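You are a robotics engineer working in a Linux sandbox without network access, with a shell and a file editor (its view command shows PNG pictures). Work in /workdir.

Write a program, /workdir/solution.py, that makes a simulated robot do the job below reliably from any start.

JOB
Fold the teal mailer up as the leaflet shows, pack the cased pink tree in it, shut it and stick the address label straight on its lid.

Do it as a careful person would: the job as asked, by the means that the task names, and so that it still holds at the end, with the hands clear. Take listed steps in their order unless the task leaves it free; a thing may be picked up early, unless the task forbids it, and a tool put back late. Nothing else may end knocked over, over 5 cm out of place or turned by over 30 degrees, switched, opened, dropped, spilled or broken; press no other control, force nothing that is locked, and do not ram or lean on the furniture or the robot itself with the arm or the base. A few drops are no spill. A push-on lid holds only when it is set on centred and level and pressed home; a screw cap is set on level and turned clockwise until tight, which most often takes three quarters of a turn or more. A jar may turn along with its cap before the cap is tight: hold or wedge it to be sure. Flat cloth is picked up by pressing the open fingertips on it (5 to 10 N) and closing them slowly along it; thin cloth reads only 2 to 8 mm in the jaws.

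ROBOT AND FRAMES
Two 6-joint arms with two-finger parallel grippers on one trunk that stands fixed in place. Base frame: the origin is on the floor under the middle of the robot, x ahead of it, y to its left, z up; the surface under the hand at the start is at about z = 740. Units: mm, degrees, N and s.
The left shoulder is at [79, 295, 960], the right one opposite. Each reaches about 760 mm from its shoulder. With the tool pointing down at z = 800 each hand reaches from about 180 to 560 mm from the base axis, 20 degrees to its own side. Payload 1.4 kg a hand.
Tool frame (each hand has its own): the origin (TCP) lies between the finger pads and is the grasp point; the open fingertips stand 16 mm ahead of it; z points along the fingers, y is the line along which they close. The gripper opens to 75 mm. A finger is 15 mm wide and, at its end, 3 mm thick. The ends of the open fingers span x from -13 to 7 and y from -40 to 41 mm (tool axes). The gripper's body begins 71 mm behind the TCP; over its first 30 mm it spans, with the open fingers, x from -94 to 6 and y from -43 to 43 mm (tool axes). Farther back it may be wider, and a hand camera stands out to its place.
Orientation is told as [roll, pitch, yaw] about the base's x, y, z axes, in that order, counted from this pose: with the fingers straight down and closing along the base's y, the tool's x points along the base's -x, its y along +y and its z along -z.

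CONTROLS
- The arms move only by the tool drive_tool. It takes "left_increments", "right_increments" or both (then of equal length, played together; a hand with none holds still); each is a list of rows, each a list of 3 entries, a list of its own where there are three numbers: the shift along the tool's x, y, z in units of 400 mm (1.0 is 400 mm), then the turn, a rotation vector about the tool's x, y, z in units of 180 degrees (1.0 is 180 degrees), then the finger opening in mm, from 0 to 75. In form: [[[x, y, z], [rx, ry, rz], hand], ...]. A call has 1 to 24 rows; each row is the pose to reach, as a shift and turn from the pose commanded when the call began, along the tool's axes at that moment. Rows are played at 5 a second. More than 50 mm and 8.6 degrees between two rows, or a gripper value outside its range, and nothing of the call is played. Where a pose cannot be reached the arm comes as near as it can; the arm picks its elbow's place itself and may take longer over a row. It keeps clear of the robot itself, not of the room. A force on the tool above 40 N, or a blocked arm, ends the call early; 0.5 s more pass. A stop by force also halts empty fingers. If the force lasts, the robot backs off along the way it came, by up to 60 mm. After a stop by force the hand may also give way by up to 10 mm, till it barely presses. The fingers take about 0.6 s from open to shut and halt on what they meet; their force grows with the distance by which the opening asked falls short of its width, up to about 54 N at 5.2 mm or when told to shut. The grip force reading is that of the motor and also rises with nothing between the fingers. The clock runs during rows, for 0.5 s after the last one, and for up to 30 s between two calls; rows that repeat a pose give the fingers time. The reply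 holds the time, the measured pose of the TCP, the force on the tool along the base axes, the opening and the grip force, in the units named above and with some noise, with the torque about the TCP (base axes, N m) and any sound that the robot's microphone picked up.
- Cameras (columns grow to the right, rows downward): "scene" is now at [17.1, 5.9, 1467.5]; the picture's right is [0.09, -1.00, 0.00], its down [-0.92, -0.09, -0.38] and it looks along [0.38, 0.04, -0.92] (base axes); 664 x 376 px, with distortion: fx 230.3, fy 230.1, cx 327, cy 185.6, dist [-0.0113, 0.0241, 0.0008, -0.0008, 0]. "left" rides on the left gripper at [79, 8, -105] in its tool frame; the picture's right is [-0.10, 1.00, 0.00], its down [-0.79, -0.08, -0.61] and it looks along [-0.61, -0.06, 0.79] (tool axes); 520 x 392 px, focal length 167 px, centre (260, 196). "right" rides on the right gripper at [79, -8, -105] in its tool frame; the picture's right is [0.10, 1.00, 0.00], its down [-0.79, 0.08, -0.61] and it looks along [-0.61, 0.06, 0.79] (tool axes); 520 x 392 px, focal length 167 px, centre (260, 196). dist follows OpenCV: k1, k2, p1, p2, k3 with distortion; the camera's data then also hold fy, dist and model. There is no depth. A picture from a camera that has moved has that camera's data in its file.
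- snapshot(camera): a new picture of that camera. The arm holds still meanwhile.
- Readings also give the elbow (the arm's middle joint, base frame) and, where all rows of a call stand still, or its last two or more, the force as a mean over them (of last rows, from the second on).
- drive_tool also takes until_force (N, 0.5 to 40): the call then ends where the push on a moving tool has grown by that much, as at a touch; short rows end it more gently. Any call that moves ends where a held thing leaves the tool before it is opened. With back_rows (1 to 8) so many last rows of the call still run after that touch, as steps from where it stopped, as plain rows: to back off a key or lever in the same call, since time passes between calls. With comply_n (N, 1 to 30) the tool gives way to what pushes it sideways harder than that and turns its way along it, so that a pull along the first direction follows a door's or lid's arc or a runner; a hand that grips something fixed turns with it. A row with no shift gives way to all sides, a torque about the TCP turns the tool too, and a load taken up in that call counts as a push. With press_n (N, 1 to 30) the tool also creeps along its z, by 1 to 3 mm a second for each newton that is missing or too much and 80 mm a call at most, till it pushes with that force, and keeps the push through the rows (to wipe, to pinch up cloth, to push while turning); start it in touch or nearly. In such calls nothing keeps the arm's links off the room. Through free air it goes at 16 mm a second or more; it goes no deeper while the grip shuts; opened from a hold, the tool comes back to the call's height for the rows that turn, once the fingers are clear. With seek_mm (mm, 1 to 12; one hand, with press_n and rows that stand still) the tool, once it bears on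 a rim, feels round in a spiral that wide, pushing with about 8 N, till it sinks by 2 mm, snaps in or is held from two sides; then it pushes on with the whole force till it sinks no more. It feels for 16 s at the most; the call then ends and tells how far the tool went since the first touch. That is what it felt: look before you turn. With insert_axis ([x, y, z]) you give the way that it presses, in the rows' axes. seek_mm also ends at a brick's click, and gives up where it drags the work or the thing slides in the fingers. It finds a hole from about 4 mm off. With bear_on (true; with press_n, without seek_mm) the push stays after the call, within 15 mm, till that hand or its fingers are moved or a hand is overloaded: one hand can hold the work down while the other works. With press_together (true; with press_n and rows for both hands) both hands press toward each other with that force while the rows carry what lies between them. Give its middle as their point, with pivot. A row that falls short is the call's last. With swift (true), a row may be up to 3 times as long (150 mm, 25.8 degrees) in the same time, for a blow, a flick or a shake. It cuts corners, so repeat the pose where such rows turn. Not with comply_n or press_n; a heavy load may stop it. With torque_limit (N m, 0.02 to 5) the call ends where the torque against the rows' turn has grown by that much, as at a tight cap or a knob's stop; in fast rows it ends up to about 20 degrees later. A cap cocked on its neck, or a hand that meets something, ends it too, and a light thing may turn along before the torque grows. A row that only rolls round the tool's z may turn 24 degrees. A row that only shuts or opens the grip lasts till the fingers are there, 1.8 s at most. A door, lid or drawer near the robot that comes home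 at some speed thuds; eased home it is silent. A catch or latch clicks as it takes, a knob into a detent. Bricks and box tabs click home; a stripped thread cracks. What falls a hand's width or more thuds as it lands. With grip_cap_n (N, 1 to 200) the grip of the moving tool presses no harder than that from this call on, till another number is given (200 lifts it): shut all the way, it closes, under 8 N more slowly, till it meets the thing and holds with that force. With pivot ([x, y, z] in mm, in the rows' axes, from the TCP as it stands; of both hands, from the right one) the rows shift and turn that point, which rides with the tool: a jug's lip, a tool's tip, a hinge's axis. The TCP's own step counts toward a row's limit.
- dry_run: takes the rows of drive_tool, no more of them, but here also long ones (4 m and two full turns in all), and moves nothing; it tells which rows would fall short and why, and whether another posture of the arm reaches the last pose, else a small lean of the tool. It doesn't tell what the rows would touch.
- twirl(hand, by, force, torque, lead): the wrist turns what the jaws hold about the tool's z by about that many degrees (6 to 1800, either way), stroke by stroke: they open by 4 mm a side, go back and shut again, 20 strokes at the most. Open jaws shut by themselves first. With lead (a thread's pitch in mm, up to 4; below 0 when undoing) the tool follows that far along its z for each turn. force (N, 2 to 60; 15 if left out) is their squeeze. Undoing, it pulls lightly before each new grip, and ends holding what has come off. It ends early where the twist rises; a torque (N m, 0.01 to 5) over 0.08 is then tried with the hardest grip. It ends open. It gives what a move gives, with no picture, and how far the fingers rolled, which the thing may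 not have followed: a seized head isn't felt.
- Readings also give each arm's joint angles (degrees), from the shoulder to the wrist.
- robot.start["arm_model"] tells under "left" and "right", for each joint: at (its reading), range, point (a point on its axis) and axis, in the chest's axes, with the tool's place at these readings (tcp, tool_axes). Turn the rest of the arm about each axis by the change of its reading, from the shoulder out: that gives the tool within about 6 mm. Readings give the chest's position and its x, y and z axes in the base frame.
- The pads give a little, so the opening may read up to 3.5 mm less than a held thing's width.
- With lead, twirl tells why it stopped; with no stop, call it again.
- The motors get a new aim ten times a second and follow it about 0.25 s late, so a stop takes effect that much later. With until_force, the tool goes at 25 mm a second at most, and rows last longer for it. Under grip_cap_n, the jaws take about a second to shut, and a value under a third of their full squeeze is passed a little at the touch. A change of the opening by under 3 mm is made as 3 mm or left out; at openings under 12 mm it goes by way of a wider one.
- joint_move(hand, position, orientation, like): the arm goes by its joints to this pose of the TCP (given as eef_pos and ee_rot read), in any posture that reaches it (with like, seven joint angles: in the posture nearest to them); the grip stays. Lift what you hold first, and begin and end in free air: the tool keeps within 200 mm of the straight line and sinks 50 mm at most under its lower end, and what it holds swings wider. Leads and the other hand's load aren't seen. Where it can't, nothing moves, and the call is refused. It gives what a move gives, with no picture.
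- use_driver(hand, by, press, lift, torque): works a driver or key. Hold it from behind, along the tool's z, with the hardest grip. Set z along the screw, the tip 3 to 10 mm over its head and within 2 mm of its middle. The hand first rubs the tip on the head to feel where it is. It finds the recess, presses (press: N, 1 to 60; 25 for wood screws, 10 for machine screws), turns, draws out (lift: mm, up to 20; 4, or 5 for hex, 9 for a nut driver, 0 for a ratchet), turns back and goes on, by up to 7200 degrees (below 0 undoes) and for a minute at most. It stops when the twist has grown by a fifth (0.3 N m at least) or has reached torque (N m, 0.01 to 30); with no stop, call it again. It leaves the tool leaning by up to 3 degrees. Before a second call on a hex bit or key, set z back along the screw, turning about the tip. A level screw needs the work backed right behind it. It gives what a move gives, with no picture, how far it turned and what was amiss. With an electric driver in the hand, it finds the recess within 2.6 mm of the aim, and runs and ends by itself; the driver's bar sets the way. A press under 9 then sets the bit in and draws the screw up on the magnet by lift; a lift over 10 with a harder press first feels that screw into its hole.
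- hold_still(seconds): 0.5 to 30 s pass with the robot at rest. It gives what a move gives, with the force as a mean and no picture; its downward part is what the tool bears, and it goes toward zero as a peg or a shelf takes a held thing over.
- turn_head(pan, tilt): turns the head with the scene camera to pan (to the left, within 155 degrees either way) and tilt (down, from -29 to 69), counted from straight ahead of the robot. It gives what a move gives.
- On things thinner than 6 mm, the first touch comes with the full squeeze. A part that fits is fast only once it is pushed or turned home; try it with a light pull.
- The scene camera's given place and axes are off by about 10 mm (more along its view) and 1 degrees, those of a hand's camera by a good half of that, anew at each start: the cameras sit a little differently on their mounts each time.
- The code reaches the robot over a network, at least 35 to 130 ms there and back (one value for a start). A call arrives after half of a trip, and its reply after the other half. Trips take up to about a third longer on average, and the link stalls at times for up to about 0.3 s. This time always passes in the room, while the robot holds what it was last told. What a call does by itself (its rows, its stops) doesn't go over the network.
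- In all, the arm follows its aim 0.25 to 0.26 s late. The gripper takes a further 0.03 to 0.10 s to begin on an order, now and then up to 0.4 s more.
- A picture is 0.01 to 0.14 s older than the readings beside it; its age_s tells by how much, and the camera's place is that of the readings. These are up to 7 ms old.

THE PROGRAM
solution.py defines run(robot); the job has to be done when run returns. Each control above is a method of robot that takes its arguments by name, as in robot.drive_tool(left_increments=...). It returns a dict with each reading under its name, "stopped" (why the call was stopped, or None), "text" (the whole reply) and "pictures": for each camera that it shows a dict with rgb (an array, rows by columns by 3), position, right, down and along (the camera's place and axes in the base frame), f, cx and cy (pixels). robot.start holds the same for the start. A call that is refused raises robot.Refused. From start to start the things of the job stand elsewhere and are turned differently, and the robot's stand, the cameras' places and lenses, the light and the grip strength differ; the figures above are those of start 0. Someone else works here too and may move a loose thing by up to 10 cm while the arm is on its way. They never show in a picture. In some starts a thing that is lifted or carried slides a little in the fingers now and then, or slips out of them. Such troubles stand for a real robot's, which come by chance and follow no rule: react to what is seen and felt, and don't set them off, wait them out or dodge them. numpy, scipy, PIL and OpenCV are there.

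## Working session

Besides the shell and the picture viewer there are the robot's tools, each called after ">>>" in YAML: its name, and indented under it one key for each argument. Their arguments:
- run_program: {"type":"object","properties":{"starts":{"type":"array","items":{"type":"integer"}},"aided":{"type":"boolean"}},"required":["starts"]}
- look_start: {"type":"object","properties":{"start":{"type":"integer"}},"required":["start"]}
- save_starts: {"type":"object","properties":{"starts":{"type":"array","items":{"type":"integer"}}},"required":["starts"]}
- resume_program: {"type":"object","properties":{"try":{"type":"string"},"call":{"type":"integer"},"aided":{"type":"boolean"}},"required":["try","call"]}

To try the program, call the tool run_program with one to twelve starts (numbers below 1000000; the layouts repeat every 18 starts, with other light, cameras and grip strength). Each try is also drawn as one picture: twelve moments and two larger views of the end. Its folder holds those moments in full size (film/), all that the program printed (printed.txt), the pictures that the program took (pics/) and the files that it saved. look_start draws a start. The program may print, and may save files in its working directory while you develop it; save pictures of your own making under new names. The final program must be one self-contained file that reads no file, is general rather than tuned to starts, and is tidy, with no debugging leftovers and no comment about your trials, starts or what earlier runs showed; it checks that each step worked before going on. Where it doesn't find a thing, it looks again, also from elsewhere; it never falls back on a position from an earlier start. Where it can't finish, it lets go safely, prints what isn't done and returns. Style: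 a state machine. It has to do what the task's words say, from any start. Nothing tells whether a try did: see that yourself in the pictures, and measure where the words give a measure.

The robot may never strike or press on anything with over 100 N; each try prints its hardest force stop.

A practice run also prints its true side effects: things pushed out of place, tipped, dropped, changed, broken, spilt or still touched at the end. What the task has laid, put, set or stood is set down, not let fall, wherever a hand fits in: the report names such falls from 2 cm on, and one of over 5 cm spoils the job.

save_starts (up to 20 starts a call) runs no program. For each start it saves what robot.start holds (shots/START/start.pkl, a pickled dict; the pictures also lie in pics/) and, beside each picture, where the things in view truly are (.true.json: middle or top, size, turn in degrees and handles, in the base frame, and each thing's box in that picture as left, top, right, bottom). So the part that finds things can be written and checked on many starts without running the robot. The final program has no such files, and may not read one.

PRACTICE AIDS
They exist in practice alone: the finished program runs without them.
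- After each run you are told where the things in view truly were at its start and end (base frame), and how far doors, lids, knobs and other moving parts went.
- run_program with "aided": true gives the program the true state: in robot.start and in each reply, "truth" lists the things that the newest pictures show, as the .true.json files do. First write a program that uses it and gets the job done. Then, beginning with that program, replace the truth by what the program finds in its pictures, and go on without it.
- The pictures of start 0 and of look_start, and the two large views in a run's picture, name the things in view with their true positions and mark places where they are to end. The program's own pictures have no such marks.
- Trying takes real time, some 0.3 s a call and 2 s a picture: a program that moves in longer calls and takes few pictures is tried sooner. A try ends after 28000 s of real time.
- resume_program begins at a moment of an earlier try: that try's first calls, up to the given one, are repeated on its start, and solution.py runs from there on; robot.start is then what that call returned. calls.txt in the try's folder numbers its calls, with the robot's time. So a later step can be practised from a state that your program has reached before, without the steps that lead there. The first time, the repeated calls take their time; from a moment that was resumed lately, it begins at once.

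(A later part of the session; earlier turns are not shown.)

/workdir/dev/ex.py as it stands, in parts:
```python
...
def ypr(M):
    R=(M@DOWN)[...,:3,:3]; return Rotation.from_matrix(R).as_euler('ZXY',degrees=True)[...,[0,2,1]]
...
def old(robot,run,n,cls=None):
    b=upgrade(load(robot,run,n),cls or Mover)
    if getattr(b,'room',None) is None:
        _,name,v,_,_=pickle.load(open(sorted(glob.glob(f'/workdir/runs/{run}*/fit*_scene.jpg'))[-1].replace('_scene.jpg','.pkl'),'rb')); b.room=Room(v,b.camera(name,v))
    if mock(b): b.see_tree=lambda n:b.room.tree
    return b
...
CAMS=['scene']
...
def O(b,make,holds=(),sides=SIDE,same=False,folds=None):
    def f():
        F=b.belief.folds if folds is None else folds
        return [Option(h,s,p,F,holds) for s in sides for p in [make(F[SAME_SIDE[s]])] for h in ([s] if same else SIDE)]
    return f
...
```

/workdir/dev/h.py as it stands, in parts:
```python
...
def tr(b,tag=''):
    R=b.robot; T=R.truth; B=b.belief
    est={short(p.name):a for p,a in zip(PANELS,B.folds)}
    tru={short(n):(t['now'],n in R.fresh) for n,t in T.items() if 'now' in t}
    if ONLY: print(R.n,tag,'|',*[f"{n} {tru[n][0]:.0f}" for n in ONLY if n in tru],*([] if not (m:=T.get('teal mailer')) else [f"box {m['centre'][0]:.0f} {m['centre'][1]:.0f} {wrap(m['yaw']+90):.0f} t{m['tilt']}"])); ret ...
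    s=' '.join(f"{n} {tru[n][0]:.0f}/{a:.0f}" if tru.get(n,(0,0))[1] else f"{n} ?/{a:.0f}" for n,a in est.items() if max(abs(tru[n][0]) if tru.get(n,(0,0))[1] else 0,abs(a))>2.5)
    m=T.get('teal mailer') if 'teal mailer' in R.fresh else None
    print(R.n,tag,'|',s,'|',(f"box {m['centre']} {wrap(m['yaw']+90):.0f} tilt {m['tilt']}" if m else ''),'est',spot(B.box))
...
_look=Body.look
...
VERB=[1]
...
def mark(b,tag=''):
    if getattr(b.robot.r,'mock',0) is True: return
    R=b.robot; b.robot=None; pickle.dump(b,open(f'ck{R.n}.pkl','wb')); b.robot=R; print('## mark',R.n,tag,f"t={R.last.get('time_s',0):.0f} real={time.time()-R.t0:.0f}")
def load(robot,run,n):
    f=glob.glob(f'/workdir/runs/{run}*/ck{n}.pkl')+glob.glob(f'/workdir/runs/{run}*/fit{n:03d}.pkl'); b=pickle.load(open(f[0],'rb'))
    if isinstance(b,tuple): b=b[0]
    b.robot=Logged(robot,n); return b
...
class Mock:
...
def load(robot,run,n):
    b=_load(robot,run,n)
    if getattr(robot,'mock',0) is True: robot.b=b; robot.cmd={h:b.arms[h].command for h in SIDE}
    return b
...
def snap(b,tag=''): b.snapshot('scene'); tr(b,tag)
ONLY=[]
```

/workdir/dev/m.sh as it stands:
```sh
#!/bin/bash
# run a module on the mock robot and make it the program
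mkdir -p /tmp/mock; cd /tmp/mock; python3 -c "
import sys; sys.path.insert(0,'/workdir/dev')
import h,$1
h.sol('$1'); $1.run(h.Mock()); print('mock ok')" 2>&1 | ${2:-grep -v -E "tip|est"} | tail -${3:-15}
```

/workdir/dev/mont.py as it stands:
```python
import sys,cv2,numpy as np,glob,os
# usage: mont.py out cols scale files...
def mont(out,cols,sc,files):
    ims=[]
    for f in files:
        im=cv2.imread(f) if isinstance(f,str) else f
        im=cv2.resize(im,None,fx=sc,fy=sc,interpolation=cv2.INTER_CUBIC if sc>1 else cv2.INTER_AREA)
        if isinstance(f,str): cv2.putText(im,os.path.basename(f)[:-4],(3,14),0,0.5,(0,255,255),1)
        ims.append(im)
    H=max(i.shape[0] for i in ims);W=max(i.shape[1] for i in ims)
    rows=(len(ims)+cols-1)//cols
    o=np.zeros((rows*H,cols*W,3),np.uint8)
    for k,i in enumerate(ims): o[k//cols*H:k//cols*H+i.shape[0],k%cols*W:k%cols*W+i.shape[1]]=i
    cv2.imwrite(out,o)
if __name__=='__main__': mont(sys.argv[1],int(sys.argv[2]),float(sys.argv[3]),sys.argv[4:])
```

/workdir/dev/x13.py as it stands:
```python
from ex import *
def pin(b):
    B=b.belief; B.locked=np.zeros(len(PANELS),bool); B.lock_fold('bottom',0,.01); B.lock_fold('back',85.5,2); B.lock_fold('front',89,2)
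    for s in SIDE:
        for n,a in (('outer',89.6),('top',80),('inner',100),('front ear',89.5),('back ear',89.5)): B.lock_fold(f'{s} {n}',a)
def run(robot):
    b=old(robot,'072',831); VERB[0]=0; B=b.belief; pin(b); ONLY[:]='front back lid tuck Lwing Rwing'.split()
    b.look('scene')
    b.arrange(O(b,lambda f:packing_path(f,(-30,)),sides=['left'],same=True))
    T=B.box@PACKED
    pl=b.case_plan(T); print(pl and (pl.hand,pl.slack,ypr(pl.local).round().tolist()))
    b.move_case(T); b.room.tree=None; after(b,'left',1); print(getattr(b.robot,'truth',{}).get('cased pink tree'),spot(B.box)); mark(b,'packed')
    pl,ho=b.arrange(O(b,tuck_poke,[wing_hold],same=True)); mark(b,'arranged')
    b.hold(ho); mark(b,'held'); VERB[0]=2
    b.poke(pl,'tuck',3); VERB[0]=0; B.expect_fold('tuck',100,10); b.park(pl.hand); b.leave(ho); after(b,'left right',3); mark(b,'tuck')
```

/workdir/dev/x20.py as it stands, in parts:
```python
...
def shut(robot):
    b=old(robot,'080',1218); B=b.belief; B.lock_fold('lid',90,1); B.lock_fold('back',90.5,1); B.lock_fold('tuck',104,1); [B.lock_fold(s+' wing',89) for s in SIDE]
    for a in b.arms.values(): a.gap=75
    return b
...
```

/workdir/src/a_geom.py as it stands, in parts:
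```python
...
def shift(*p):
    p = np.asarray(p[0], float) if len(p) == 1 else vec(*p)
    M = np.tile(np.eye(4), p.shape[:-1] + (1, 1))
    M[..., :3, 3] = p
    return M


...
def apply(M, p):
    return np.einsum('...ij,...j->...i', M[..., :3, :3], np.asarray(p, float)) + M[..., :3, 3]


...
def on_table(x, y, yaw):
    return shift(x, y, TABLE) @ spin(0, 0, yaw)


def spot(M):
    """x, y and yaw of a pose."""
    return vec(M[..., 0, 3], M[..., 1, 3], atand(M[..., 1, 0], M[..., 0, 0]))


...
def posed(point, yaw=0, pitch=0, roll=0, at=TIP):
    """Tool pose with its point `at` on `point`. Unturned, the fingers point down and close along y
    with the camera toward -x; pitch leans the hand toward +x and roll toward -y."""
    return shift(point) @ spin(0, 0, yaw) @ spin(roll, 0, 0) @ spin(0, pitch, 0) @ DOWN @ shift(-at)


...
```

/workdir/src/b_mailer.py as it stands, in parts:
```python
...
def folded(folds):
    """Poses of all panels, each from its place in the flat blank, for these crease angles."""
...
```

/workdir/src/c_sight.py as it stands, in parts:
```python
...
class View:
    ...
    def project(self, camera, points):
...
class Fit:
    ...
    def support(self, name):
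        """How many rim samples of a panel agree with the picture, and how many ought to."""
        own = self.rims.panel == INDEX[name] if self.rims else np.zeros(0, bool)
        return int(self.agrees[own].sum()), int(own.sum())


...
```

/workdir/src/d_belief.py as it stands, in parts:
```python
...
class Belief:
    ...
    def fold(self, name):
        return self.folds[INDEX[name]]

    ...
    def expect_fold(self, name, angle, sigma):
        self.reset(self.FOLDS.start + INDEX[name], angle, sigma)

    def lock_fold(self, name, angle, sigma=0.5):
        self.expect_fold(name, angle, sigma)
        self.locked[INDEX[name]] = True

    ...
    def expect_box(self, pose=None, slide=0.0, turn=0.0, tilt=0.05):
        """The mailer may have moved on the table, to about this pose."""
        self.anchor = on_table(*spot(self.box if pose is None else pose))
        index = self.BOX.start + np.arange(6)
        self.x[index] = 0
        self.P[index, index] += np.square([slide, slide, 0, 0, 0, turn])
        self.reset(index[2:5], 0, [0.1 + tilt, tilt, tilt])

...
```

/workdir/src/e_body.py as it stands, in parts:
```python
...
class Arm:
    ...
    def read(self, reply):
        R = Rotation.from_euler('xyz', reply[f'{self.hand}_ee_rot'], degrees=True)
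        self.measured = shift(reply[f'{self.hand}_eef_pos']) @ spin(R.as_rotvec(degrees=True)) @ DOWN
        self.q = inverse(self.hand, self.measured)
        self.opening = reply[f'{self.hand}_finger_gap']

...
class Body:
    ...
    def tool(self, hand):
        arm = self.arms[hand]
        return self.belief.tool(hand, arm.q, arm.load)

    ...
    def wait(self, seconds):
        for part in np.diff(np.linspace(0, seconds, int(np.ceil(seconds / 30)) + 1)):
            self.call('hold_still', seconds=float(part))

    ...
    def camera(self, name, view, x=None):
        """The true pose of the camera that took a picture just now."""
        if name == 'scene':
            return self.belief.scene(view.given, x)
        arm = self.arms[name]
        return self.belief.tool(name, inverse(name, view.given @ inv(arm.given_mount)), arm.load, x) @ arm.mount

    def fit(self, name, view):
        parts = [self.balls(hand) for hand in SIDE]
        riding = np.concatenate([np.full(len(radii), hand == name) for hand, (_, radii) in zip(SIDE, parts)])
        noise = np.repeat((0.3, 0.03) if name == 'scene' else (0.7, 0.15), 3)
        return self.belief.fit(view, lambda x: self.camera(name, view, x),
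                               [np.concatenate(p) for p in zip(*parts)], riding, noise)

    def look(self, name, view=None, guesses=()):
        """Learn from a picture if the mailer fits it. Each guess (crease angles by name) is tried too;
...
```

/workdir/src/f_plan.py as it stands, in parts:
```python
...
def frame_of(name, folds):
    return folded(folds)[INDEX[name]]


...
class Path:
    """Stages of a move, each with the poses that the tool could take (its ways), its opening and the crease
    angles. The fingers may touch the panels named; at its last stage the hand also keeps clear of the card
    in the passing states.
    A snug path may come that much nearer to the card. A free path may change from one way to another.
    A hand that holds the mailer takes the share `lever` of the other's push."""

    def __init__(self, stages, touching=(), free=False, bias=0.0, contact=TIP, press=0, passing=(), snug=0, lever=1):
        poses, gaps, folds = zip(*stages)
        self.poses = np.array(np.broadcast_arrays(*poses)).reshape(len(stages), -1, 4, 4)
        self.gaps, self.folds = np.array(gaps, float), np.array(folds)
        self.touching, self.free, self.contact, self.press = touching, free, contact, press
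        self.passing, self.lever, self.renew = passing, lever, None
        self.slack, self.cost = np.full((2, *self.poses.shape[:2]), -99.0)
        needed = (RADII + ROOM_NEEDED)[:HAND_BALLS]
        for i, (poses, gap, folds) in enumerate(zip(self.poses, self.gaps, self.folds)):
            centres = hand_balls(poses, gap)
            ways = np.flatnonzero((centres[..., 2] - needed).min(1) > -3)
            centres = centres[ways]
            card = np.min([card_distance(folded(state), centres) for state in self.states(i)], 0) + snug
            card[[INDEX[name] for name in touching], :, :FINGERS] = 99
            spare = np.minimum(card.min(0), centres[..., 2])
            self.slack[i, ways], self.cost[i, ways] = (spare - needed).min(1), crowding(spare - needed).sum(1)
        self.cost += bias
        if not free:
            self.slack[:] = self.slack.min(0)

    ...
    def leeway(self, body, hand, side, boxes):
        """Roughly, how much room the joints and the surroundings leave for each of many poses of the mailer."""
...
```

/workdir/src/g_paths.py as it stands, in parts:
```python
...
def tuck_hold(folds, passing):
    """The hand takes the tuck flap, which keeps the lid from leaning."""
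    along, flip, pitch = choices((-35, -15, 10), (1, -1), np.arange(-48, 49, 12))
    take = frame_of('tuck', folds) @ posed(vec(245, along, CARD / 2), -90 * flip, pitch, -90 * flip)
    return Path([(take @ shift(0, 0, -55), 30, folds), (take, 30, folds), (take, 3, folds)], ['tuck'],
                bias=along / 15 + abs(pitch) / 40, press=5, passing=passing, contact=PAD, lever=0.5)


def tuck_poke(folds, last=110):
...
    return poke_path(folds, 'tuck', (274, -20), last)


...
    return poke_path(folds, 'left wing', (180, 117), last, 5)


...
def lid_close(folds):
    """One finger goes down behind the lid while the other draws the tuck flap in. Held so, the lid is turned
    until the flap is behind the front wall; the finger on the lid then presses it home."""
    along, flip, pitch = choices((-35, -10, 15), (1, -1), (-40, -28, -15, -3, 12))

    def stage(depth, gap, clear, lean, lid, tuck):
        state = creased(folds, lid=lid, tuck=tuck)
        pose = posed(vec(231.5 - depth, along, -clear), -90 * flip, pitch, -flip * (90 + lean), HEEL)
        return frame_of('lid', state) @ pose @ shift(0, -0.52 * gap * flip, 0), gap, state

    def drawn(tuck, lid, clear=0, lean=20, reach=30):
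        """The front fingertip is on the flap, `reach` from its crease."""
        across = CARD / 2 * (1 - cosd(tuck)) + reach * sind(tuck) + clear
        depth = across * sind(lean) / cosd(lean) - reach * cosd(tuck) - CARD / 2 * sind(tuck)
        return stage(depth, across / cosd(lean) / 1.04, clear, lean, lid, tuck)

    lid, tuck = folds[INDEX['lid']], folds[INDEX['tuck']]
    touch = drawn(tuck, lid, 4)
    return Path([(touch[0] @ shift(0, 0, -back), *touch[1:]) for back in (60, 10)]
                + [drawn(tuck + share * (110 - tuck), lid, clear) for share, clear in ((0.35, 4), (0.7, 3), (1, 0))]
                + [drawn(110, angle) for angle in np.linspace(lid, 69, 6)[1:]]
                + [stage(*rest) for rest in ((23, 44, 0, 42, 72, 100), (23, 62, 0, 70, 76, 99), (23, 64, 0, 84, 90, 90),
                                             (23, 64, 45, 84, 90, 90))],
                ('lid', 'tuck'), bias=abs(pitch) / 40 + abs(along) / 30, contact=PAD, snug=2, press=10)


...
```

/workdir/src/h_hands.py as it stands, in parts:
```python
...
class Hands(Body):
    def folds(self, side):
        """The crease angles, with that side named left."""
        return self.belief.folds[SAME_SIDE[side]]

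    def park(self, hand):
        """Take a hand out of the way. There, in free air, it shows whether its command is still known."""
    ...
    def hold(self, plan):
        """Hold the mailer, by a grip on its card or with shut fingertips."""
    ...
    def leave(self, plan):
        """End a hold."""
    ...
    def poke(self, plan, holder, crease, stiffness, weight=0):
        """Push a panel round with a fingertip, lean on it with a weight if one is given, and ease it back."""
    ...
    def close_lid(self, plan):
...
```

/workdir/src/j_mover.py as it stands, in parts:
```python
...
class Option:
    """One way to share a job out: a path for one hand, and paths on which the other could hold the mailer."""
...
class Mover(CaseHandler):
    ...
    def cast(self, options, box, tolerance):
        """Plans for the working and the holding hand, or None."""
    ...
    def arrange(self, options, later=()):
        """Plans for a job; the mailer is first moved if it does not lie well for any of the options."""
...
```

```bash
cd /workdir; cat runs/090_start8/printed.txt | head -24 | cut -c1-150
```

```text
 use left left 5 [[-90.0, -40.0, -26.0], [-90.0, -40.0, 2.0]] at [351.4 -19.7  10.9]
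## mark 1043 arranged t=1743 real=0
   fit 1046 left 0.87 101
1046  | back 86 lid -0 tuck 74 Lwing 72 Rwing 73 box 355 -12 11 t0
1051 lag -2.0 push 2.0 gap 35.2 tip [ 58.4  -9.5 171. ] | back 86 lid 2 tuck 94 Lwing 72 Rwing 73 box 355 -12 11 t0
1053 lag -2.8 push 3.2 gap 35.2 tip [ 57.3  -9.9 163.2] | back 86 lid 2 tuck 107 Lwing 72 Rwing 73 box 355 -12 11 t0
1055 lag -1.8 push 3.7 gap 29.2 tip [ 55.5 -10.  159.1] | back 86 lid 5 tuck 120 Lwing 72 Rwing 73 box 355 -12 11 t0
1057 lag -5.0 push 3.7 gap 29.4 tip [ 29.8 -10.1 153.1] | back 89 lid 14 tuck 121 Lwing 72 Rwing 73 box 355 -12 11 t0
1059 lag -0.8 push 3.1 gap 29.4 tip [ 11.8 -10.5 145.2] | back 91 lid 21 tuck 124 Lwing 73 Rwing 73 box 355 -12 11 t0
1061 lag 12.7 push 2.4 gap 29.6 tip [  2.9 -16.7 140.3] | back 91 lid 22 tuck 134 Lwing 74 Rwing 73 box 347 -17 8 t0
1063 lag 11.4 push 3.2 gap 29.6 tip [  1.7 -16.9 139.7] | back 91 lid 22 tuck 134 Lwing 74 Rwing 74 box 347 -17 8 t0
1065 lag 8.2 push 4.2 gap 29.6 tip [ -1.5 -17.3 138.5] | back 91 lid 22 tuck 134 Lwing 75 Rwing 75 box 344 -18 8 t0
1067 lag 5.6 push 4.9 gap 29.6 tip [ -4.3 -17.6 137.6] | back 91 lid 23 tuck 135 Lwing 76 Rwing 75 box 343 -19 8 t0
1069 lag 22.9 push 1.8 gap 29.8 tip [ -7.8 -21.  131.4] | back 91 lid 24 tuck 151 Lwing 78 Rwing 77 box 334 -22 12 t0
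1071 lag 21.4 push 3.7 gap 29.8 tip [ -9.4 -21.3 130.6] | back 91 lid 25 tuck 150 Lwing 79 Rwing 79 box 333 -22 12 t0
1073 lag 18.4 push 5.1 gap 29.8 tip [-11.5 -21.8 128.3] | back 91 lid 26 tuck 149 Lwing 81 Rwing 80 box 333 -22 12 t0
1075 lag 41.9 push 1.5 gap 30.2 tip [-11.2 -22.8 128.6] | back 91 lid 31 tuck 162 Lwing 82 Rwing 82 box 333 -22 12 t1
1077 lag 38.0 push 5.1 gap 30.4 tip [-13.4 -23.1 125.2] | back 91 lid 33 tuck 160 Lwing 83 Rwing 83 box 333 -22 12 t1
1079 lag 15.7 push 2.5 gap 42.4 tip [-33.8 -21.7 101.1] | back 91 lid 30 tuck 129 Lwing 82 Rwing 82 box 312 -26 12 t0
1081 lag 26.7 push 2.5 gap 62.0 tip [-36.7 -27.8 113.4] | back 91 lid 17 tuck 101 Lwing 72 Rwing 73 box 309 -28 8 t0
1083 lag 41.4 push 4.0 gap 62.8 tip [-31.6 -36.7 109.5] | back 91 lid 26 tuck 103 Lwing 72 Rwing 73 box 321 -31 5 t2
1085 lag 37.7 push 10.0 gap 62.4 tip [-32.2 -35.2 105.7] | back 91 lid 27 tuck 103 Lwing 72 Rwing 73 box 321 -31 5 t2
1090 end | back 91 lid 14 tuck 78 Lwing 72 Rwing 72 box 344 30 20 t0
## mark 1090 shut t=1797 real=83
```

```bash
cd /workdir; python3 - <<'E'
p='src/g_paths.py'; s=open(p).read()
s=s.replace('''    """The tuck flap and the wings are bent no more than needed: their spring against the walls keeps the lid shut."""''','''    """The tuck flap is bent no more than needed: its spring against the front wall keeps the lid shut."""''')
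s=s.replace('''def wing_poke(folds, last=130):
''','''def wing_poke(folds, last=155):
    """A wing has to stand square by itself, or it catches on the side as the lid comes down."""
''')
s=s.replace("def tuck_poke(folds, last=116)","def tuck_poke(folds, last=110)")
s=s.replace("drawn(tuck + share * (116 - tuck), lid, clear)","drawn(tuck + share * (110 - tuck), lid, clear)").replace("drawn(116, angle)","drawn(110, angle)")
open(p,'w').write(s)
E
cat > dev/t41.py <<'E'
from x13 import *
from k_label import *
b=old(Mock(),'075',946,Labeller); B=b.belief; pin(b); B.expect_fold('tuck',74,2)
o=Option('left','left',wing_poke(B.folds),B.folds,[tuck_hold]); print(o.path.slack.max(1).round(),(o.path.slack>0).sum(1))
for yaw in (-30,-15,0,15,30,45): print(f'{yaw:4}',*[' '.join(f"{l:2.0f}" if l>-.5 else ' .' for l in o.leeway(b,on_table(x,np.array((-100,-50,0,50,100)),yaw)))+' |' for x in (320,360,400,440,480)])
for W in ((357,-20,10),(400,0,0),(400,40,0),(420,0,-10),(400,0,20)):
    r=b.cast([o],on_table(*W),-2); print(W,r and (r[0].slack.round(),r[1].slack.round(),ypr(r[0].local[[1,5,-1]]).round().tolist(),ypr(r[1].local[1]),apply(r[1].local[1],TIP)))
E
cd dev; python3 t41.py
```

```text
[18.  4.  4.  4.  4.  4.  4.  4.  4.  4.  4.] [1569  882  893  900  919  941  978  979  890  728  493]
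 -30 16 16 11  1  . |  2  3  .  .  . |  .  .  .  .  . |  .  .  .  .  . |  .  .  .  .  . |
 -15 23 25 25 25 11 | 25 24 23 24 10 | 21 21 18 15  2 | 11 10  7  0  . |  .  .  .  .  . |
   0 25 26 26 26 25 | 28 32 33 32 24 | 28 29 28 25 18 | 21 21 25 24 19 | 11 16 24 20 15 |
  15 23 23 24 24 23 | 28 28 32 29 30 | 33 35 36 34 33 | 31 31 30 33 27 | 25 25 28 29 19 |
  30 22 22 24 24 30 | 27 29 29 29 32 | 32 32 34 33 34 | 34 34 35 34 33 | 34 34 33 32 30 |
  45 23 24 20 16 24 | 26 30 26 22 29 | 32 33 35 30 31 | 37 36 34 32 30 | 38 37 34 31 28 |
(357, -20, 10) (np.float64(2.0), np.float64(7.0), [[45.0, 40.0, -50.0], [45.0, 30.0, -50.0], [45.0, 10.0, -60.0]], array([ 90. , -48. , -69.2]), array([ 60.5,  35. , 178. ]))
(400, 0, 0) (np.float64(2.0), np.float64(2.0), [[60.0, 50.0, -40.0], [60.0, 40.0, -40.0], [60.0, 20.0, -60.0]], array([ 90. , -48. , -69.2]), array([ 60.5,  35. , 178. ]))
(400, 40, 0) (np.float64(2.0), np.float64(7.0), [[60.0, 50.0, -40.0], [60.0, 40.0, -40.0], [75.0, 40.0, -50.0]], array([ 90. , -48. , -69.2]), array([ 60.5,  35. , 178. ]))
(420, 0, -10) (np.float64(0.0), np.float64(7.0), [[75.0, 50.0, -40.0], [75.0, 50.0, -40.0], [75.0, 40.0, -50.0]], array([ 90. , -48. , -69.2]), array([ 60.5,  35. , 178. ]))
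(400, 0, 20) (np.float64(2.0), np.float64(7.0), [[45.0, 40.0, -50.0], [45.0, 30.0, -50.0], [45.0, 10.0, -60.0]], array([ 90. , -48. , -69.2]), array([ 60.5,  35. , 178. ]))
```

```bash
cd /workdir; cat > dev/x23.py <<'E'
from x13 import *
from k_label import *
import ex
def wings(b,s,F=None): return O(b,wing_poke,[tuck_hold],same=True,sides=[s],folds=F)
def run(robot):
    b=old(robot,'075',946,Labeller); VERB[0]=0; B=b.belief; pin(b); ONLY[:]='back lid tuck Lwing Rwing'.split(); B.lock_fold('tuck',74,2); b.look('scene')
    for s in SIDE:
        pl,ho=b.arrange(wings(b,s),[wings(b,OTHER[s])()] if s=='left' else []); ex.CAMS[:]=[s]
        b.hold(ho)
        b.poke(pl,ho,'left wing',3); VERB[0]=0; B.expect_fold(f'{s} wing',88,5); B.expect_fold('lid',2,3); f=b.look(s,guesses=[{f'{s} wing':a} for a in (8,25,45)]); print(B.fold(f'{s} wing'),f.share,f.support(f'{s} wing'))
        b.park(pl.hand); b.leave(ho); B.expect_box(None,3,2); b.park(ho.hand); f=b.look('scene'); tr(b,'wing'); print(spot(B.box),B.folds[1:5],B.fold(f'{s} wing'),f.support(f'{s} wing')); mark(b,s)
    pl,ho=b.arrange(O(b,lid_close,same=True)); mark(b,'arranged'); VERB[0]=2; ex.CAMS[:]=['scene']
    b.close_lid(pl); VERB[0]=0; B.lock_fold('lid',90,2); b.park(pl.hand); snap(b,'end'); mark(b,'shut'); b.wait(60); snap(b,'later')
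E
dev/m.sh x23 "grep -v est" 30
```

```text
 use left left 2 [[45.0, 40.0, -50.0], [45.0, 10.0, -60.0]] hold [ 60.5  35.  178. ] [ 90. -48. -69.] 7 at [356.9 -19.9  10.9]
88.0 1.0 (50, 50)
986 wing |
[356.9 -19.9  10.9] [89.  85.5  2.  74. ] 88.0 (50, 50)
 use right right 1 [[-15.0, 10.0, 60.0], [-30.0, -10.0, 60.0]] hold [ 55.7 -35.  177.8] [-90. -48.  72.] 3 at [356.9 -19.9  10.9]
88.0 1.0 (50, 50)
1026 wing |
[356.9 -19.9  10.9] [89.  85.5  2.  74. ] 88.0 (50, 50)
 use left left 8 [[-90.0, -40.0, -23.0], [-90.0, -40.0, 1.0]] at [356.9 -19.9  10.9]
1056 end |
1059 later |
mock ok
```

>>> resume_program:
  try: "090_start8"
  call: 946
  aided: true

```text
start 8: the program crashed; ended at 1709 s after 53 calls; force stops 0; side effects: post box flap is still touched; picture: runs/091_start8/film.png
truly, at the start (base frame, mm): teal mailer middle [401.0, 14.0, 741.0], turned -96.0 degrees; cased pink tree middle [578.0, 191.0, 760.0], turned 142.0 degrees; teal mailer inside top [405.0, 14.0, 743.0], turned -96.0 degrees; address label middle [566.0, -280.0, 815.0], turned -73.0 degrees; orange carnelian tree middle [371.0, 485.0, 772.0], turned -90.0 degrees; yellow citrine tree middle [406.0, 425.0, 772.0], turned -90.0 degrees; purple amethyst tree middle [451.0, 485.0, 772.0], turned -90.0 degrees; blue sodalite tree middle [486.0, 425.0, 772.0], turned -90.0 degrees; stepped side middle [483.0, 551.0, 850.0], turned -90.0 degrees; stepped side middle [483.0, 599.0, 850.0], turned -90.0 degrees; slotted block middle [484.0, 575.0, 750.0], turned -90.0 degrees; green aventurine tree middle [536.0, 485.0, 772.0], turned -90.0 degrees; new roller middle [531.0, -750.0, 766.0], turned -90.0 degrees; roller cradle middle [531.0, -745.0, 752.0], turned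 -90.0 degrees; red garnet tree middle [571.0, 425.0, 772.0], turned -90.0 degrees; teal mailer left inner wall middle [421.0, 195.0, 741.0], turned to 0.0 degrees (shut 90.0, open 0.0)
truly, at the end (base frame, mm): teal mailer middle [369.0, -25.0, 741.0], turned -81.0 degrees; cased pink tree middle [366.0, -21.0, 763.0], turned 98.0 degrees; teal mailer inside top [373.0, -24.0, 743.0], turned -81.0 degrees; address label middle [566.0, -280.0, 815.0], turned -73.0 degrees; teal mailer tuck flap middle [417.0, -18.0, 916.0], turned to 88.7 degrees (shut 90.0, open 0.0); teal mailer lid middle [437.0, -15.0, 857.0], turned to -0.7 degrees (shut 90.0, open 0.0); teal mailer left lid wing middle [404.0, 59.0, 860.0], turned to 86.3 degrees (shut 90.0, open 0.0); teal mailer right lid wing middle [451.0, -112.0, 858.0], turned to 0.5 degrees (shut 90.0, open 0.0); teal mailer right wall top middle [381.0, -109.0, 800.0], turned to 80.5 degrees (shut 90.0, open 0.0); teal mailer back wall middle [429.0, -16.0, 771.0], turned to 85.5 degrees (shut 90.0, open 0.0); teal mailer left wall top middle [356.0, 59.0, 800.0], turned to 79.1 degrees (shut 90.0, open 0.0); teal mailer right back ear middle [416.0, -104.0, 771.0], turned to 89.5 degrees (shut 90.0, open 0.0); teal mailer right inner wall middle [381.0, -106.0, 772.0], turned to 98.7 degrees (shut 90.0, open 0.0); teal mailer right outer wall middle [382.0, -113.0, 771.0], turned to 89.6 degrees (shut 90.0, open 0.0); teal mailer left back ear middle [391.0, 64.0, 771.0], turned to 89.5 degrees (shut 90.0, open 0.0); teal mailer left inner wall middle [357.0, 55.0, 772.0], turned to 100.1 degrees (shut 90.0, open 0.0)
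truly, parts that move: teal mailer left inner wall turns from 90 (shut) to 0 (open) degrees: 0 at the start, 0 to 100.1 on the way, 100.1 at the end; teal mailer right lid wing turns from 90 (shut) to 0 (open) degrees: 0.5 at the start, 0.5 to 0.5 on the way, 0.5 at the end; teal mailer left lid wing turns from 90 (shut) to 0 (open) degrees: 0.5 at the start, 0.5 to 151 on the way, 86.3 at the end; teal mailer right wall top turns from 90 (shut) to 0 (open) degrees: 80.4 at the start, 80.4 to 80.5 on the way, 80.5 at the end; teal mailer tuck flap turns from 90 (shut) to 0 (open) degrees: 73.9 at the start, 73.9 to 96.8 on the way, 88.7 at the end; teal mailer lid turns from 90 (shut) to 0 (open) degrees: 0.7 at the start, -0.7 to 2.1 on the way, -0.7 at the end; teal mailer right inner wall turns from 90 (shut) to 0 (open) degrees: 98.8 at the start, 98.7 to 98.8 on the way, 98.7 at the end; teal mailer right outer wall turns from 90 (shut) to 0 (open) degrees: 89.6 at the start, 89.6 to 89.6 on the way, 89.6 at the end
 use left left 2 [[45.0, 40.0, -50.0], [45.0, 10.0, -60.0]] hold [ 53.5  35.  177.9] [ 90. -48. -72.] 7 at [356.3 -20.   10.8]
84.0445884180757 0.9005524861878453 (60, 63)
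987 wing | back 86 lid -0 tuck 74 Lwing 86 Rwing 0 box 353 -13 11 t0
[353.6 -20.5  10.7] [89.9 86.   0.5 74.1] 84.01895476209023 (0, 0)
## mark 987 left t=1683 real=94
 use right right 1 [[-15.0, 10.0, 60.0], [-30.0, -10.0, 60.0]] hold [ 57.3 -35.  177.9] [-90. -48.  71.] 4 at [353.6 -20.5  10.7]
Traceback (most recent call last):
  File "/workdir/dev/x23.py", line 9, in run
    b.hold(ho)
    ~~~~~~^^^^
  File "/workdir/src/h_hands.py", line 53, in hold
    self.take_card(plan)
    ~~~~~~~~~~~~~~^^^^^^
  File "/workdir/src/h_hands.py", line 145, in take_card
    raise Trouble('the fingers have missed the card')
e_body.Trouble: the fingers have missed the card
```

```bash
cd /workdir; tail -14 runs/091_start8/calls.txt | cut -c1-330; ls runs/091_start8/*.jpg; python3 dev/mont.py w/a.png 2 0.75 $(ls runs/091_start8/fit*_left.jpg | tail -1) $(ls runs/091_start8/film/* | tail -1)
```

```text
986 1683.2 s drive_tool
987 1683.3 s snapshot
988 1695.7 s drive_tool
989 1697.4 s drive_tool
990 1698.8 s drive_tool
991 1698.9 s snapshot
992 1700.4 s drive_tool
993 1701.4 s drive_tool
994 1702.3 s drive_tool
995 1703.3 s drive_tool
996 1704.3 s drive_tool
997 1706.3 s drive_tool
998 1707.4 s drive_tool
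999 1709.2 s drive_tool
runs/091_start8/fit947_scene.jpg
runs/091_start8/fit951_right.jpg
runs/091_start8/fit960_left.jpg
runs/091_start8/fit980_left.jpg
runs/091_start8/fit987_scene.jpg
runs/091_start8/fit991_left.jpg
```

View /workdir/w/a.png

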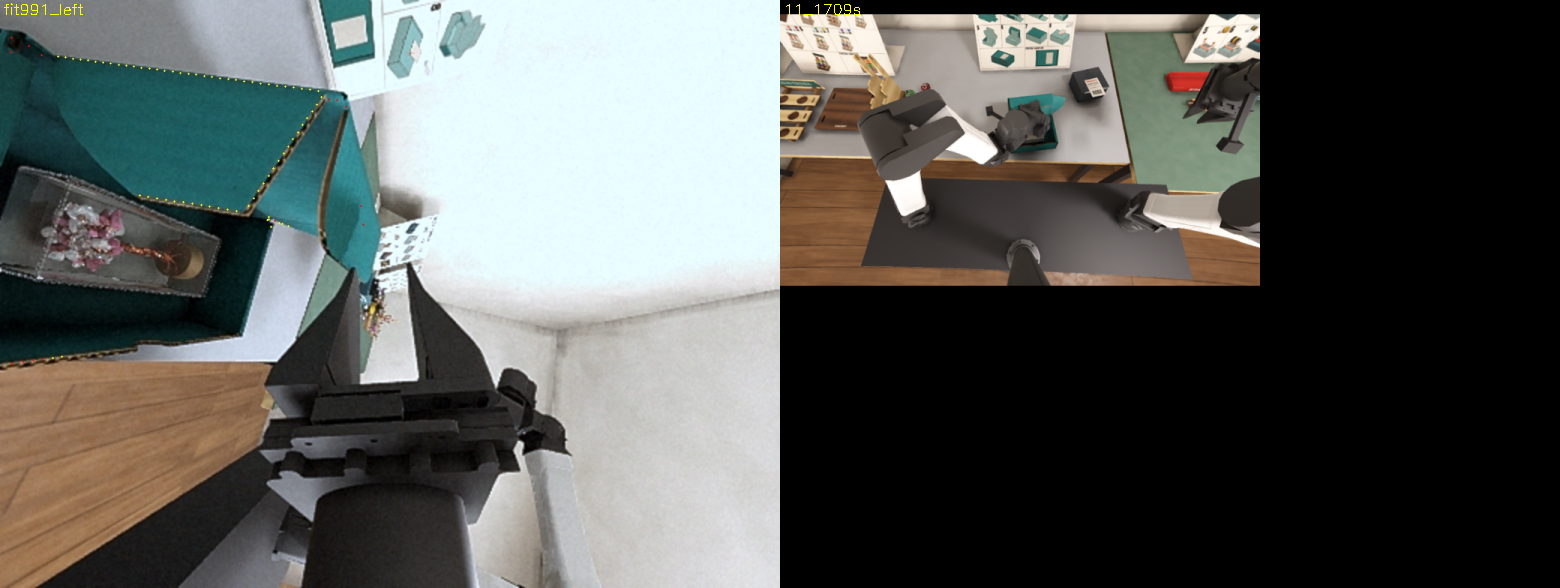

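```bash
cd /workdir; cat > dev/wire.py <<'E'
from x13 import *
from k_label import *
import h
from mont import mont
def wire(b,name,v,z=1.5):
    im=cv2.resize(v.rgb[...,::-1].clip(0,255).astype(np.uint8),None,fx=z,fy=z,interpolation=cv2.INTER_CUBIC); C=b.camera(name,v)
    P=apply((b.belief.box@folded(b.belief.folds))[RIM_PANEL],RIM+(0,0,1.3)); ok=apply(inv(C),P)[:,2]>15
    for u in v.project(C,P[ok]): cv2.circle(im,tuple(int(x) for x in np.clip((u+.5)*z,-99,9999)),0,(0,255,255),-1)
    return im
if __name__=='__main__':
    ims=[]
    for f in sys.argv[1:]:
        r,n=f.split('/'); b,name,v,T,fr=pickle.load(open(glob.glob(f'/workdir/runs/{r}*/fit{int(n):03d}.pkl')[0],'rb')); B=b.belief
        def show(t): print(t,name,*(() if name=='scene' else (apply(inv(B.box)@b.tool(name),TIP),ypr(inv(B.box)@b.tool(name)),b.arms[name].q)),B.folds.round(),spot(B.box))
        show('before'); ims.append(wire(b,name,v)); fit=h._look(b,name,v); show(f'after {fit.share:.2f} {fit.agrees.sum()}'); ims.append(wire(b,name,v))
    mont('/workdir/w/a.png',2,1,ims)
E
cd dev; python3 wire.py 091/991
```

```text
before left [ 22.9   6.8 193.8] [-87.5 -50.3  71.7] [ 57.1  12.5 152.  -62.1 109.2 -73.7] [  0.  90.  86.   0.  74.  90.  90.  90.  80. 100.  84.  90.  90.  90.  80. 100.   0.] [353.6 -20.5  10.7]
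after 0.84 71 left [ 22.7   7.9 193.8] [-87.3 -50.4  71.6] [ 57.1  12.5 152.  -62.1 109.2 -73.7] [  0.  90.  86.   0.  74.  90.  90.  90.  80. 100.  86.  90.  90.  90.  80. 100.   0.] [353.9 -21.4  10.6]
```

View /workdir/w/a.png

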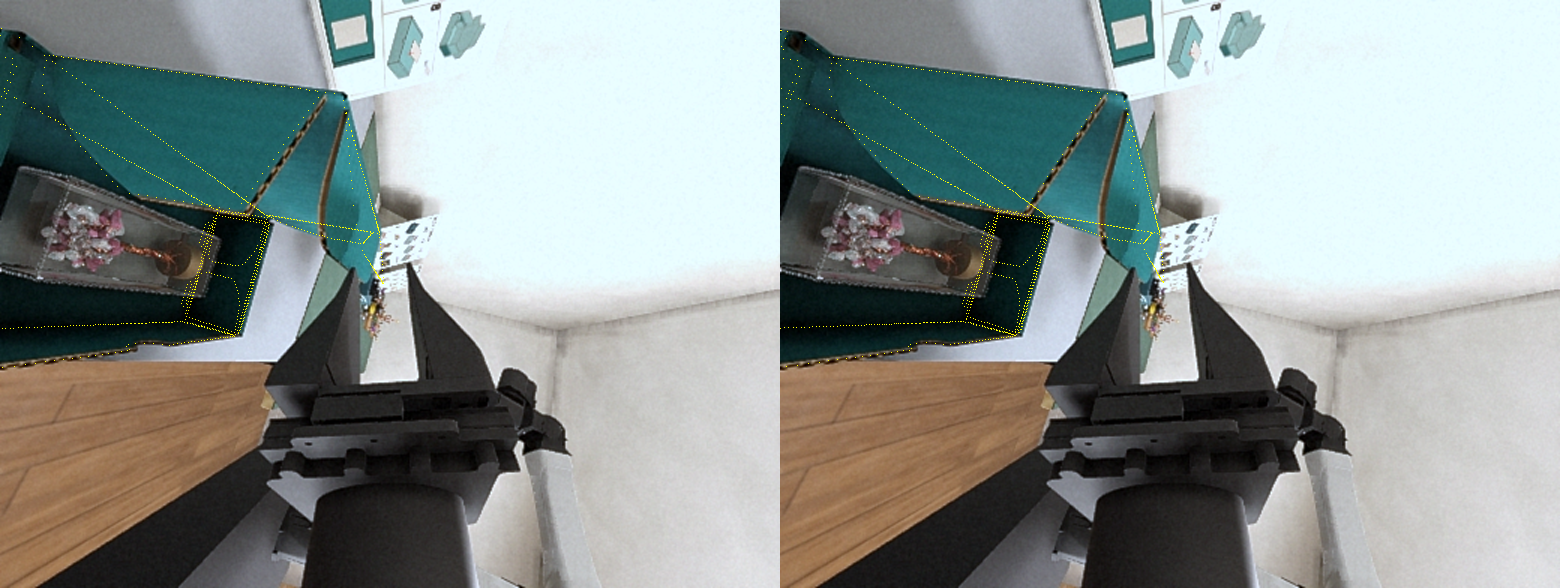

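```bash
cd /workdir; python3 - <<'E'
p='src/g_paths.py'; s=open(p).read()
s=s.replace('''    take = frame_of('tuck', folds) @ posed(vec(245, along, CARD / 2), -90 * flip, pitch, -90 * flip)
    return Path([(take @ shift(0, 0, -55), 30, folds), (take, 30, folds), (take, 3, folds)], ['tuck'],
''','''    clear, take = (frame_of('tuck', folds) @ posed(vec(x, along, CARD / 2), -90 * flip, pitch, -90 * flip)
                   for x in (305, 245))
    return Path([(clear, 30, folds), (take, 30, folds), (take, 3, folds)], ['tuck'],
''')
open(p,'w').write(s)
p='src/f_plan.py'; s=open(p).read()
s=s.replace("card[[INDEX[name] for name in touching], :, :FINGERS] = 99","card[[INDEX[name] for name in touching if i], :, :FINGERS] = 99")
s=s.replace("The fingers may touch the panels named;","After the first, the fingers may touch the panels named;")
open(p,'w').write(s)
E
cat > dev/x23.py <<'E'
from x13 import *
from k_label import *
import ex
def wings(b,s,F=None): return O(b,wing_poke,[tuck_hold],same=True,sides=[s],folds=F)
def run(robot):
    b=old(robot,'091',987,Labeller); VERB[0]=0; B=b.belief; ONLY[:]='back lid tuck Lwing Rwing'.split()
    for s in ['right']:
        pl,ho=b.arrange(wings(b,s)); ex.CAMS[:]=[s]
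        b.hold(ho)
        b.poke(pl,ho,'left wing',3); VERB[0]=0; B.expect_fold(f'{s} wing',88,5); B.expect_fold('lid',2,3); f=b.look(s,guesses=[{f'{s} wing':a} for a in (8,25,45)]); print(B.fold(f'{s} wing'),f.share,f.support(f'{s} wing'))
        b.park(pl.hand); b.leave(ho); B.expect_box(None,3,2); b.park(ho.hand); f=b.look('scene'); tr(b,'wing'); print(spot(B.box),B.folds[1:5],B.fold(f'{s} wing'),f.support(f'{s} wing')); mark(b,s)
    pl,ho=b.arrange(O(b,lid_close,same=True)); mark(b,'arranged'); VERB[0]=2; ex.CAMS[:]=['scene']
    b.close_lid(pl); VERB[0]=0; B.lock_fold('lid',90,2); b.park(pl.hand); snap(b,'end'); mark(b,'shut'); b.wait(60); snap(b,'later')
E
dev/m.sh x23 "grep -v est" 30
```

```text
 use right right 1 [[-15.0, 10.0, 60.0], [-30.0, -10.0, 60.0]] hold [ 57.3 -35.  177.9] [-90. -48.  71.] 4 at [353.6 -20.5  10.7]
88.0 1.0 (50, 50)
1025 wing |
[353.6 -20.5  10.7] [89.9 86.   2.  74.1] 88.0 (50, 50)
 use left left 6 [[-90.0, -40.0, -22.0], [-90.0, -40.0, 2.0]] at [353.6 -20.5  10.7]
1055 end |
1058 later |
mock ok
```

>>> resume_program:
  try: "091_start8"
  call: 987
  aided: true

```text
start 8: the program ran to its end; ended at 1865 s after 81 calls; force stops 0; side effects: none; picture: runs/092_start8/film.png
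truly, at the start (base frame, mm): teal mailer middle [401.0, 14.0, 741.0], turned -96.0 degrees; cased pink tree middle [578.0, 191.0, 760.0], turned 142.0 degrees; teal mailer inside top [405.0, 14.0, 743.0], turned -96.0 degrees; address label middle [566.0, -280.0, 815.0], turned -73.0 degrees; orange carnelian tree middle [371.0, 485.0, 772.0], turned -90.0 degrees; yellow citrine tree middle [406.0, 425.0, 772.0], turned -90.0 degrees; purple amethyst tree middle [451.0, 485.0, 772.0], turned -90.0 degrees; blue sodalite tree middle [486.0, 425.0, 772.0], turned -90.0 degrees; stepped side middle [483.0, 551.0, 850.0], turned -90.0 degrees; stepped side middle [483.0, 599.0, 850.0], turned -90.0 degrees; slotted block middle [484.0, 575.0, 750.0], turned -90.0 degrees; green aventurine tree middle [536.0, 485.0, 772.0], turned -90.0 degrees; new roller middle [531.0, -750.0, 766.0], turned -90.0 degrees; roller cradle middle [531.0, -745.0, 752.0], turned -90.0 degrees; red garnet tree middle [571.0, 425.0, 772.0], turned -90.0 degrees; teal mailer left inner wall middle [421.0, 195.0, 741.0], turned to 0.0 degrees (shut 90.0, open 0.0)
truly, at the end (base frame, mm): teal mailer middle [354.0, -14.0, 741.0], turned -80.0 degrees; cased pink tree middle [354.0, -12.0, 763.0], turned 100.0 degrees; address label middle [566.0, -280.0, 815.0], turned -73.0 degrees; orange carnelian tree middle [371.0, 485.0, 772.0], turned -90.0 degrees; yellow citrine tree middle [406.0, 425.0, 772.0], turned -90.0 degrees; purple amethyst tree middle [451.0, 485.0, 772.0], turned -90.0 degrees; blue sodalite tree middle [486.0, 425.0, 772.0], turned -90.0 degrees; stepped side middle [483.0, 551.0, 850.0], turned -90.0 degrees; stepped side middle [483.0, 599.0, 850.0], turned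 -90.0 degrees; green aventurine tree middle [536.0, 485.0, 772.0], turned -90.0 degrees; slotted block middle [484.0, 575.0, 750.0], turned -90.0 degrees; red garnet tree middle [571.0, 425.0, 772.0], turned -90.0 degrees; teal mailer right wall top middle [370.0, -98.0, 800.0], turned to 80.5 degrees (shut 90.0, open 0.0); teal mailer right outer wall middle [370.0, -101.0, 771.0], turned to 89.6 degrees (shut 90.0, open 0.0); teal mailer right inner wall middle [369.0, -94.0, 772.0], turned to 98.7 degrees (shut 90.0, open 0.0); label feeder middle [604.0, -269.0, 777.0], turned -73.0 degrees
truly, parts that move: teal mailer left inner wall turns from 90 (shut) to 0 (open) degrees: 0 at the start, 0 to 100.1 on the way, 100 at the end; teal mailer right lid wing turns from 90 (shut) to 0 (open) degrees: 0.5 at the start, 0.5 to 154.1 on the way, 89 at the end; teal mailer left lid wing turns from 90 (shut) to 0 (open) degrees: 0.5 at the start, 0.5 to 151 on the way, 89 at the end; teal mailer right wall top turns from 90 (shut) to 0 (open) degrees: 80.4 at the start, 80.4 to 80.5 on the way, 80.5 at the end; teal mailer tuck flap turns from 90 (shut) to 0 (open) degrees: 73.9 at the start, 73.9 to 120 on the way, 88.6 at the end; teal mailer lid turns from 90 (shut) to 0 (open) degrees: 0.7 at the start, -1 to 91 on the way, 91 at the end; teal mailer right inner wall turns from 90 (shut) to 0 (open) degrees: 98.8 at the start, 98.7 to 98.8 on the way, 98.7 at the end; teal mailer right outer wall turns from 90 (shut) to 0 (open) degrees: 89.6 at the start, 89.6 to 89.6 on the way, 89.6 at the end
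 use right right 1 [[-15.0, 10.0, 60.0], [-30.0, -10.0, 60.0]] hold [ 57.3 -35.  177.9] [-90. -48.  71.] 4 at [353.6 -20.5  10.7]
87.28799559834742 0.845771144278607 (66, 73)
1028 wing | back 86 lid -1 tuck 74 Lwing 86 Rwing 88 box 353 -13 11 t0
[351.5 -20.7  10.4] [89.5 86.5 -2.  76.4] 87.59605051304 (9, 18)
## mark 1028 right t=1755 real=79
 use left left 4 [[-90.0, -40.0, -26.0], [-90.0, -40.0, 2.0]] at [351.5 -20.7  10.4]
## mark 1028 arranged t=1755 real=79
   fit 1031 left 0.90 104
1031  | back 86 lid -1 tuck 74 Lwing 86 Rwing 88 box 353 -13 11 t0
1038 lag -2.3 push 2.0 gap 35.2 tip [ 58.2 -10.9 171.6] | back 86 lid 2 tuck 93 Lwing 86 Rwing 88 box 353 -13 11 t0
1040 lag -3.6 push 3.1 gap 35.2 tip [ 56.7 -11.1 164.5] | back 86 lid 2 tuck 105 Lwing 86 Rwing 88 box 353 -13 11 t0
1042 lag -4.0 push 3.5 gap 30.4 tip [ 55.3 -10.8 159.9] | back 86 lid 5 tuck 116 Lwing 86 Rwing 88 box 353 -13 11 t0
1044 lag -5.6 push 3.7 gap 30.4 tip [ 29.  -11.5 155.3] | back 89 lid 13 tuck 118 Lwing 86 Rwing 88 box 353 -13 11 t0
1046 lag -2.1 push 3.1 gap 30.4 tip [  9.6 -11.4 146.6] | back 91 lid 22 tuck 120 Lwing 86 Rwing 88 box 353 -13 11 t0
1048 lag -1.0 push 2.4 gap 30.4 tip [ -9.5 -11.3 132. ] | back 91 lid 35 tuck 120 Lwing 86 Rwing 88 box 353 -13 11 t0
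1050 lag -1.3 push 1.8 gap 30.6 tip [-25.6 -12.4 112.2] | back 91 lid 50 tuck 120 Lwing 88 Rwing 88 box 354 -13 11 t0
1052 lag 0.1 push 1.5 gap 30.6 tip [-35.1 -13.2  90.4] | back 91 lid 64 tuck 118 Lwing 88 Rwing 88 box 355 -14 11 t0
1054 lag -2.7 push 2.5 gap 44.2 tip [-46.1 -13.4  85. ] | back 91 lid 69 tuck 103 Lwing 88 Rwing 88 box 355 -14 11 t0
1056 lag -3.4 push 2.5 gap 62.6 tip [-56.1 -11.4  86.7] | back 91 lid 74 tuck 102 Lwing 88 Rwing 88 box 355 -14 11 t0
1058 lag -3.3 push 4.0 gap 62.6 tip [-60.2 -11.5  65.1] | back 91 lid 88 tuck 92 Lwing 89 Rwing 89 box 355 -14 11 t0
1060 lag -8.3 push 10.0 gap 62.6 tip [-61.6  -6.7  60. ] | back 91 lid 91 tuck 89 Lwing 89 Rwing 89 box 354 -14 10 t0
1065 end | back 91 lid 91 tuck 89 Lwing 89 Rwing 89 box 354 -14 10 t0
## mark 1065 shut t=1804 real=126
1068 later | back 91 lid 91 tuck 89 Lwing 89 Rwing 89 box 354 -14 10 t0
```

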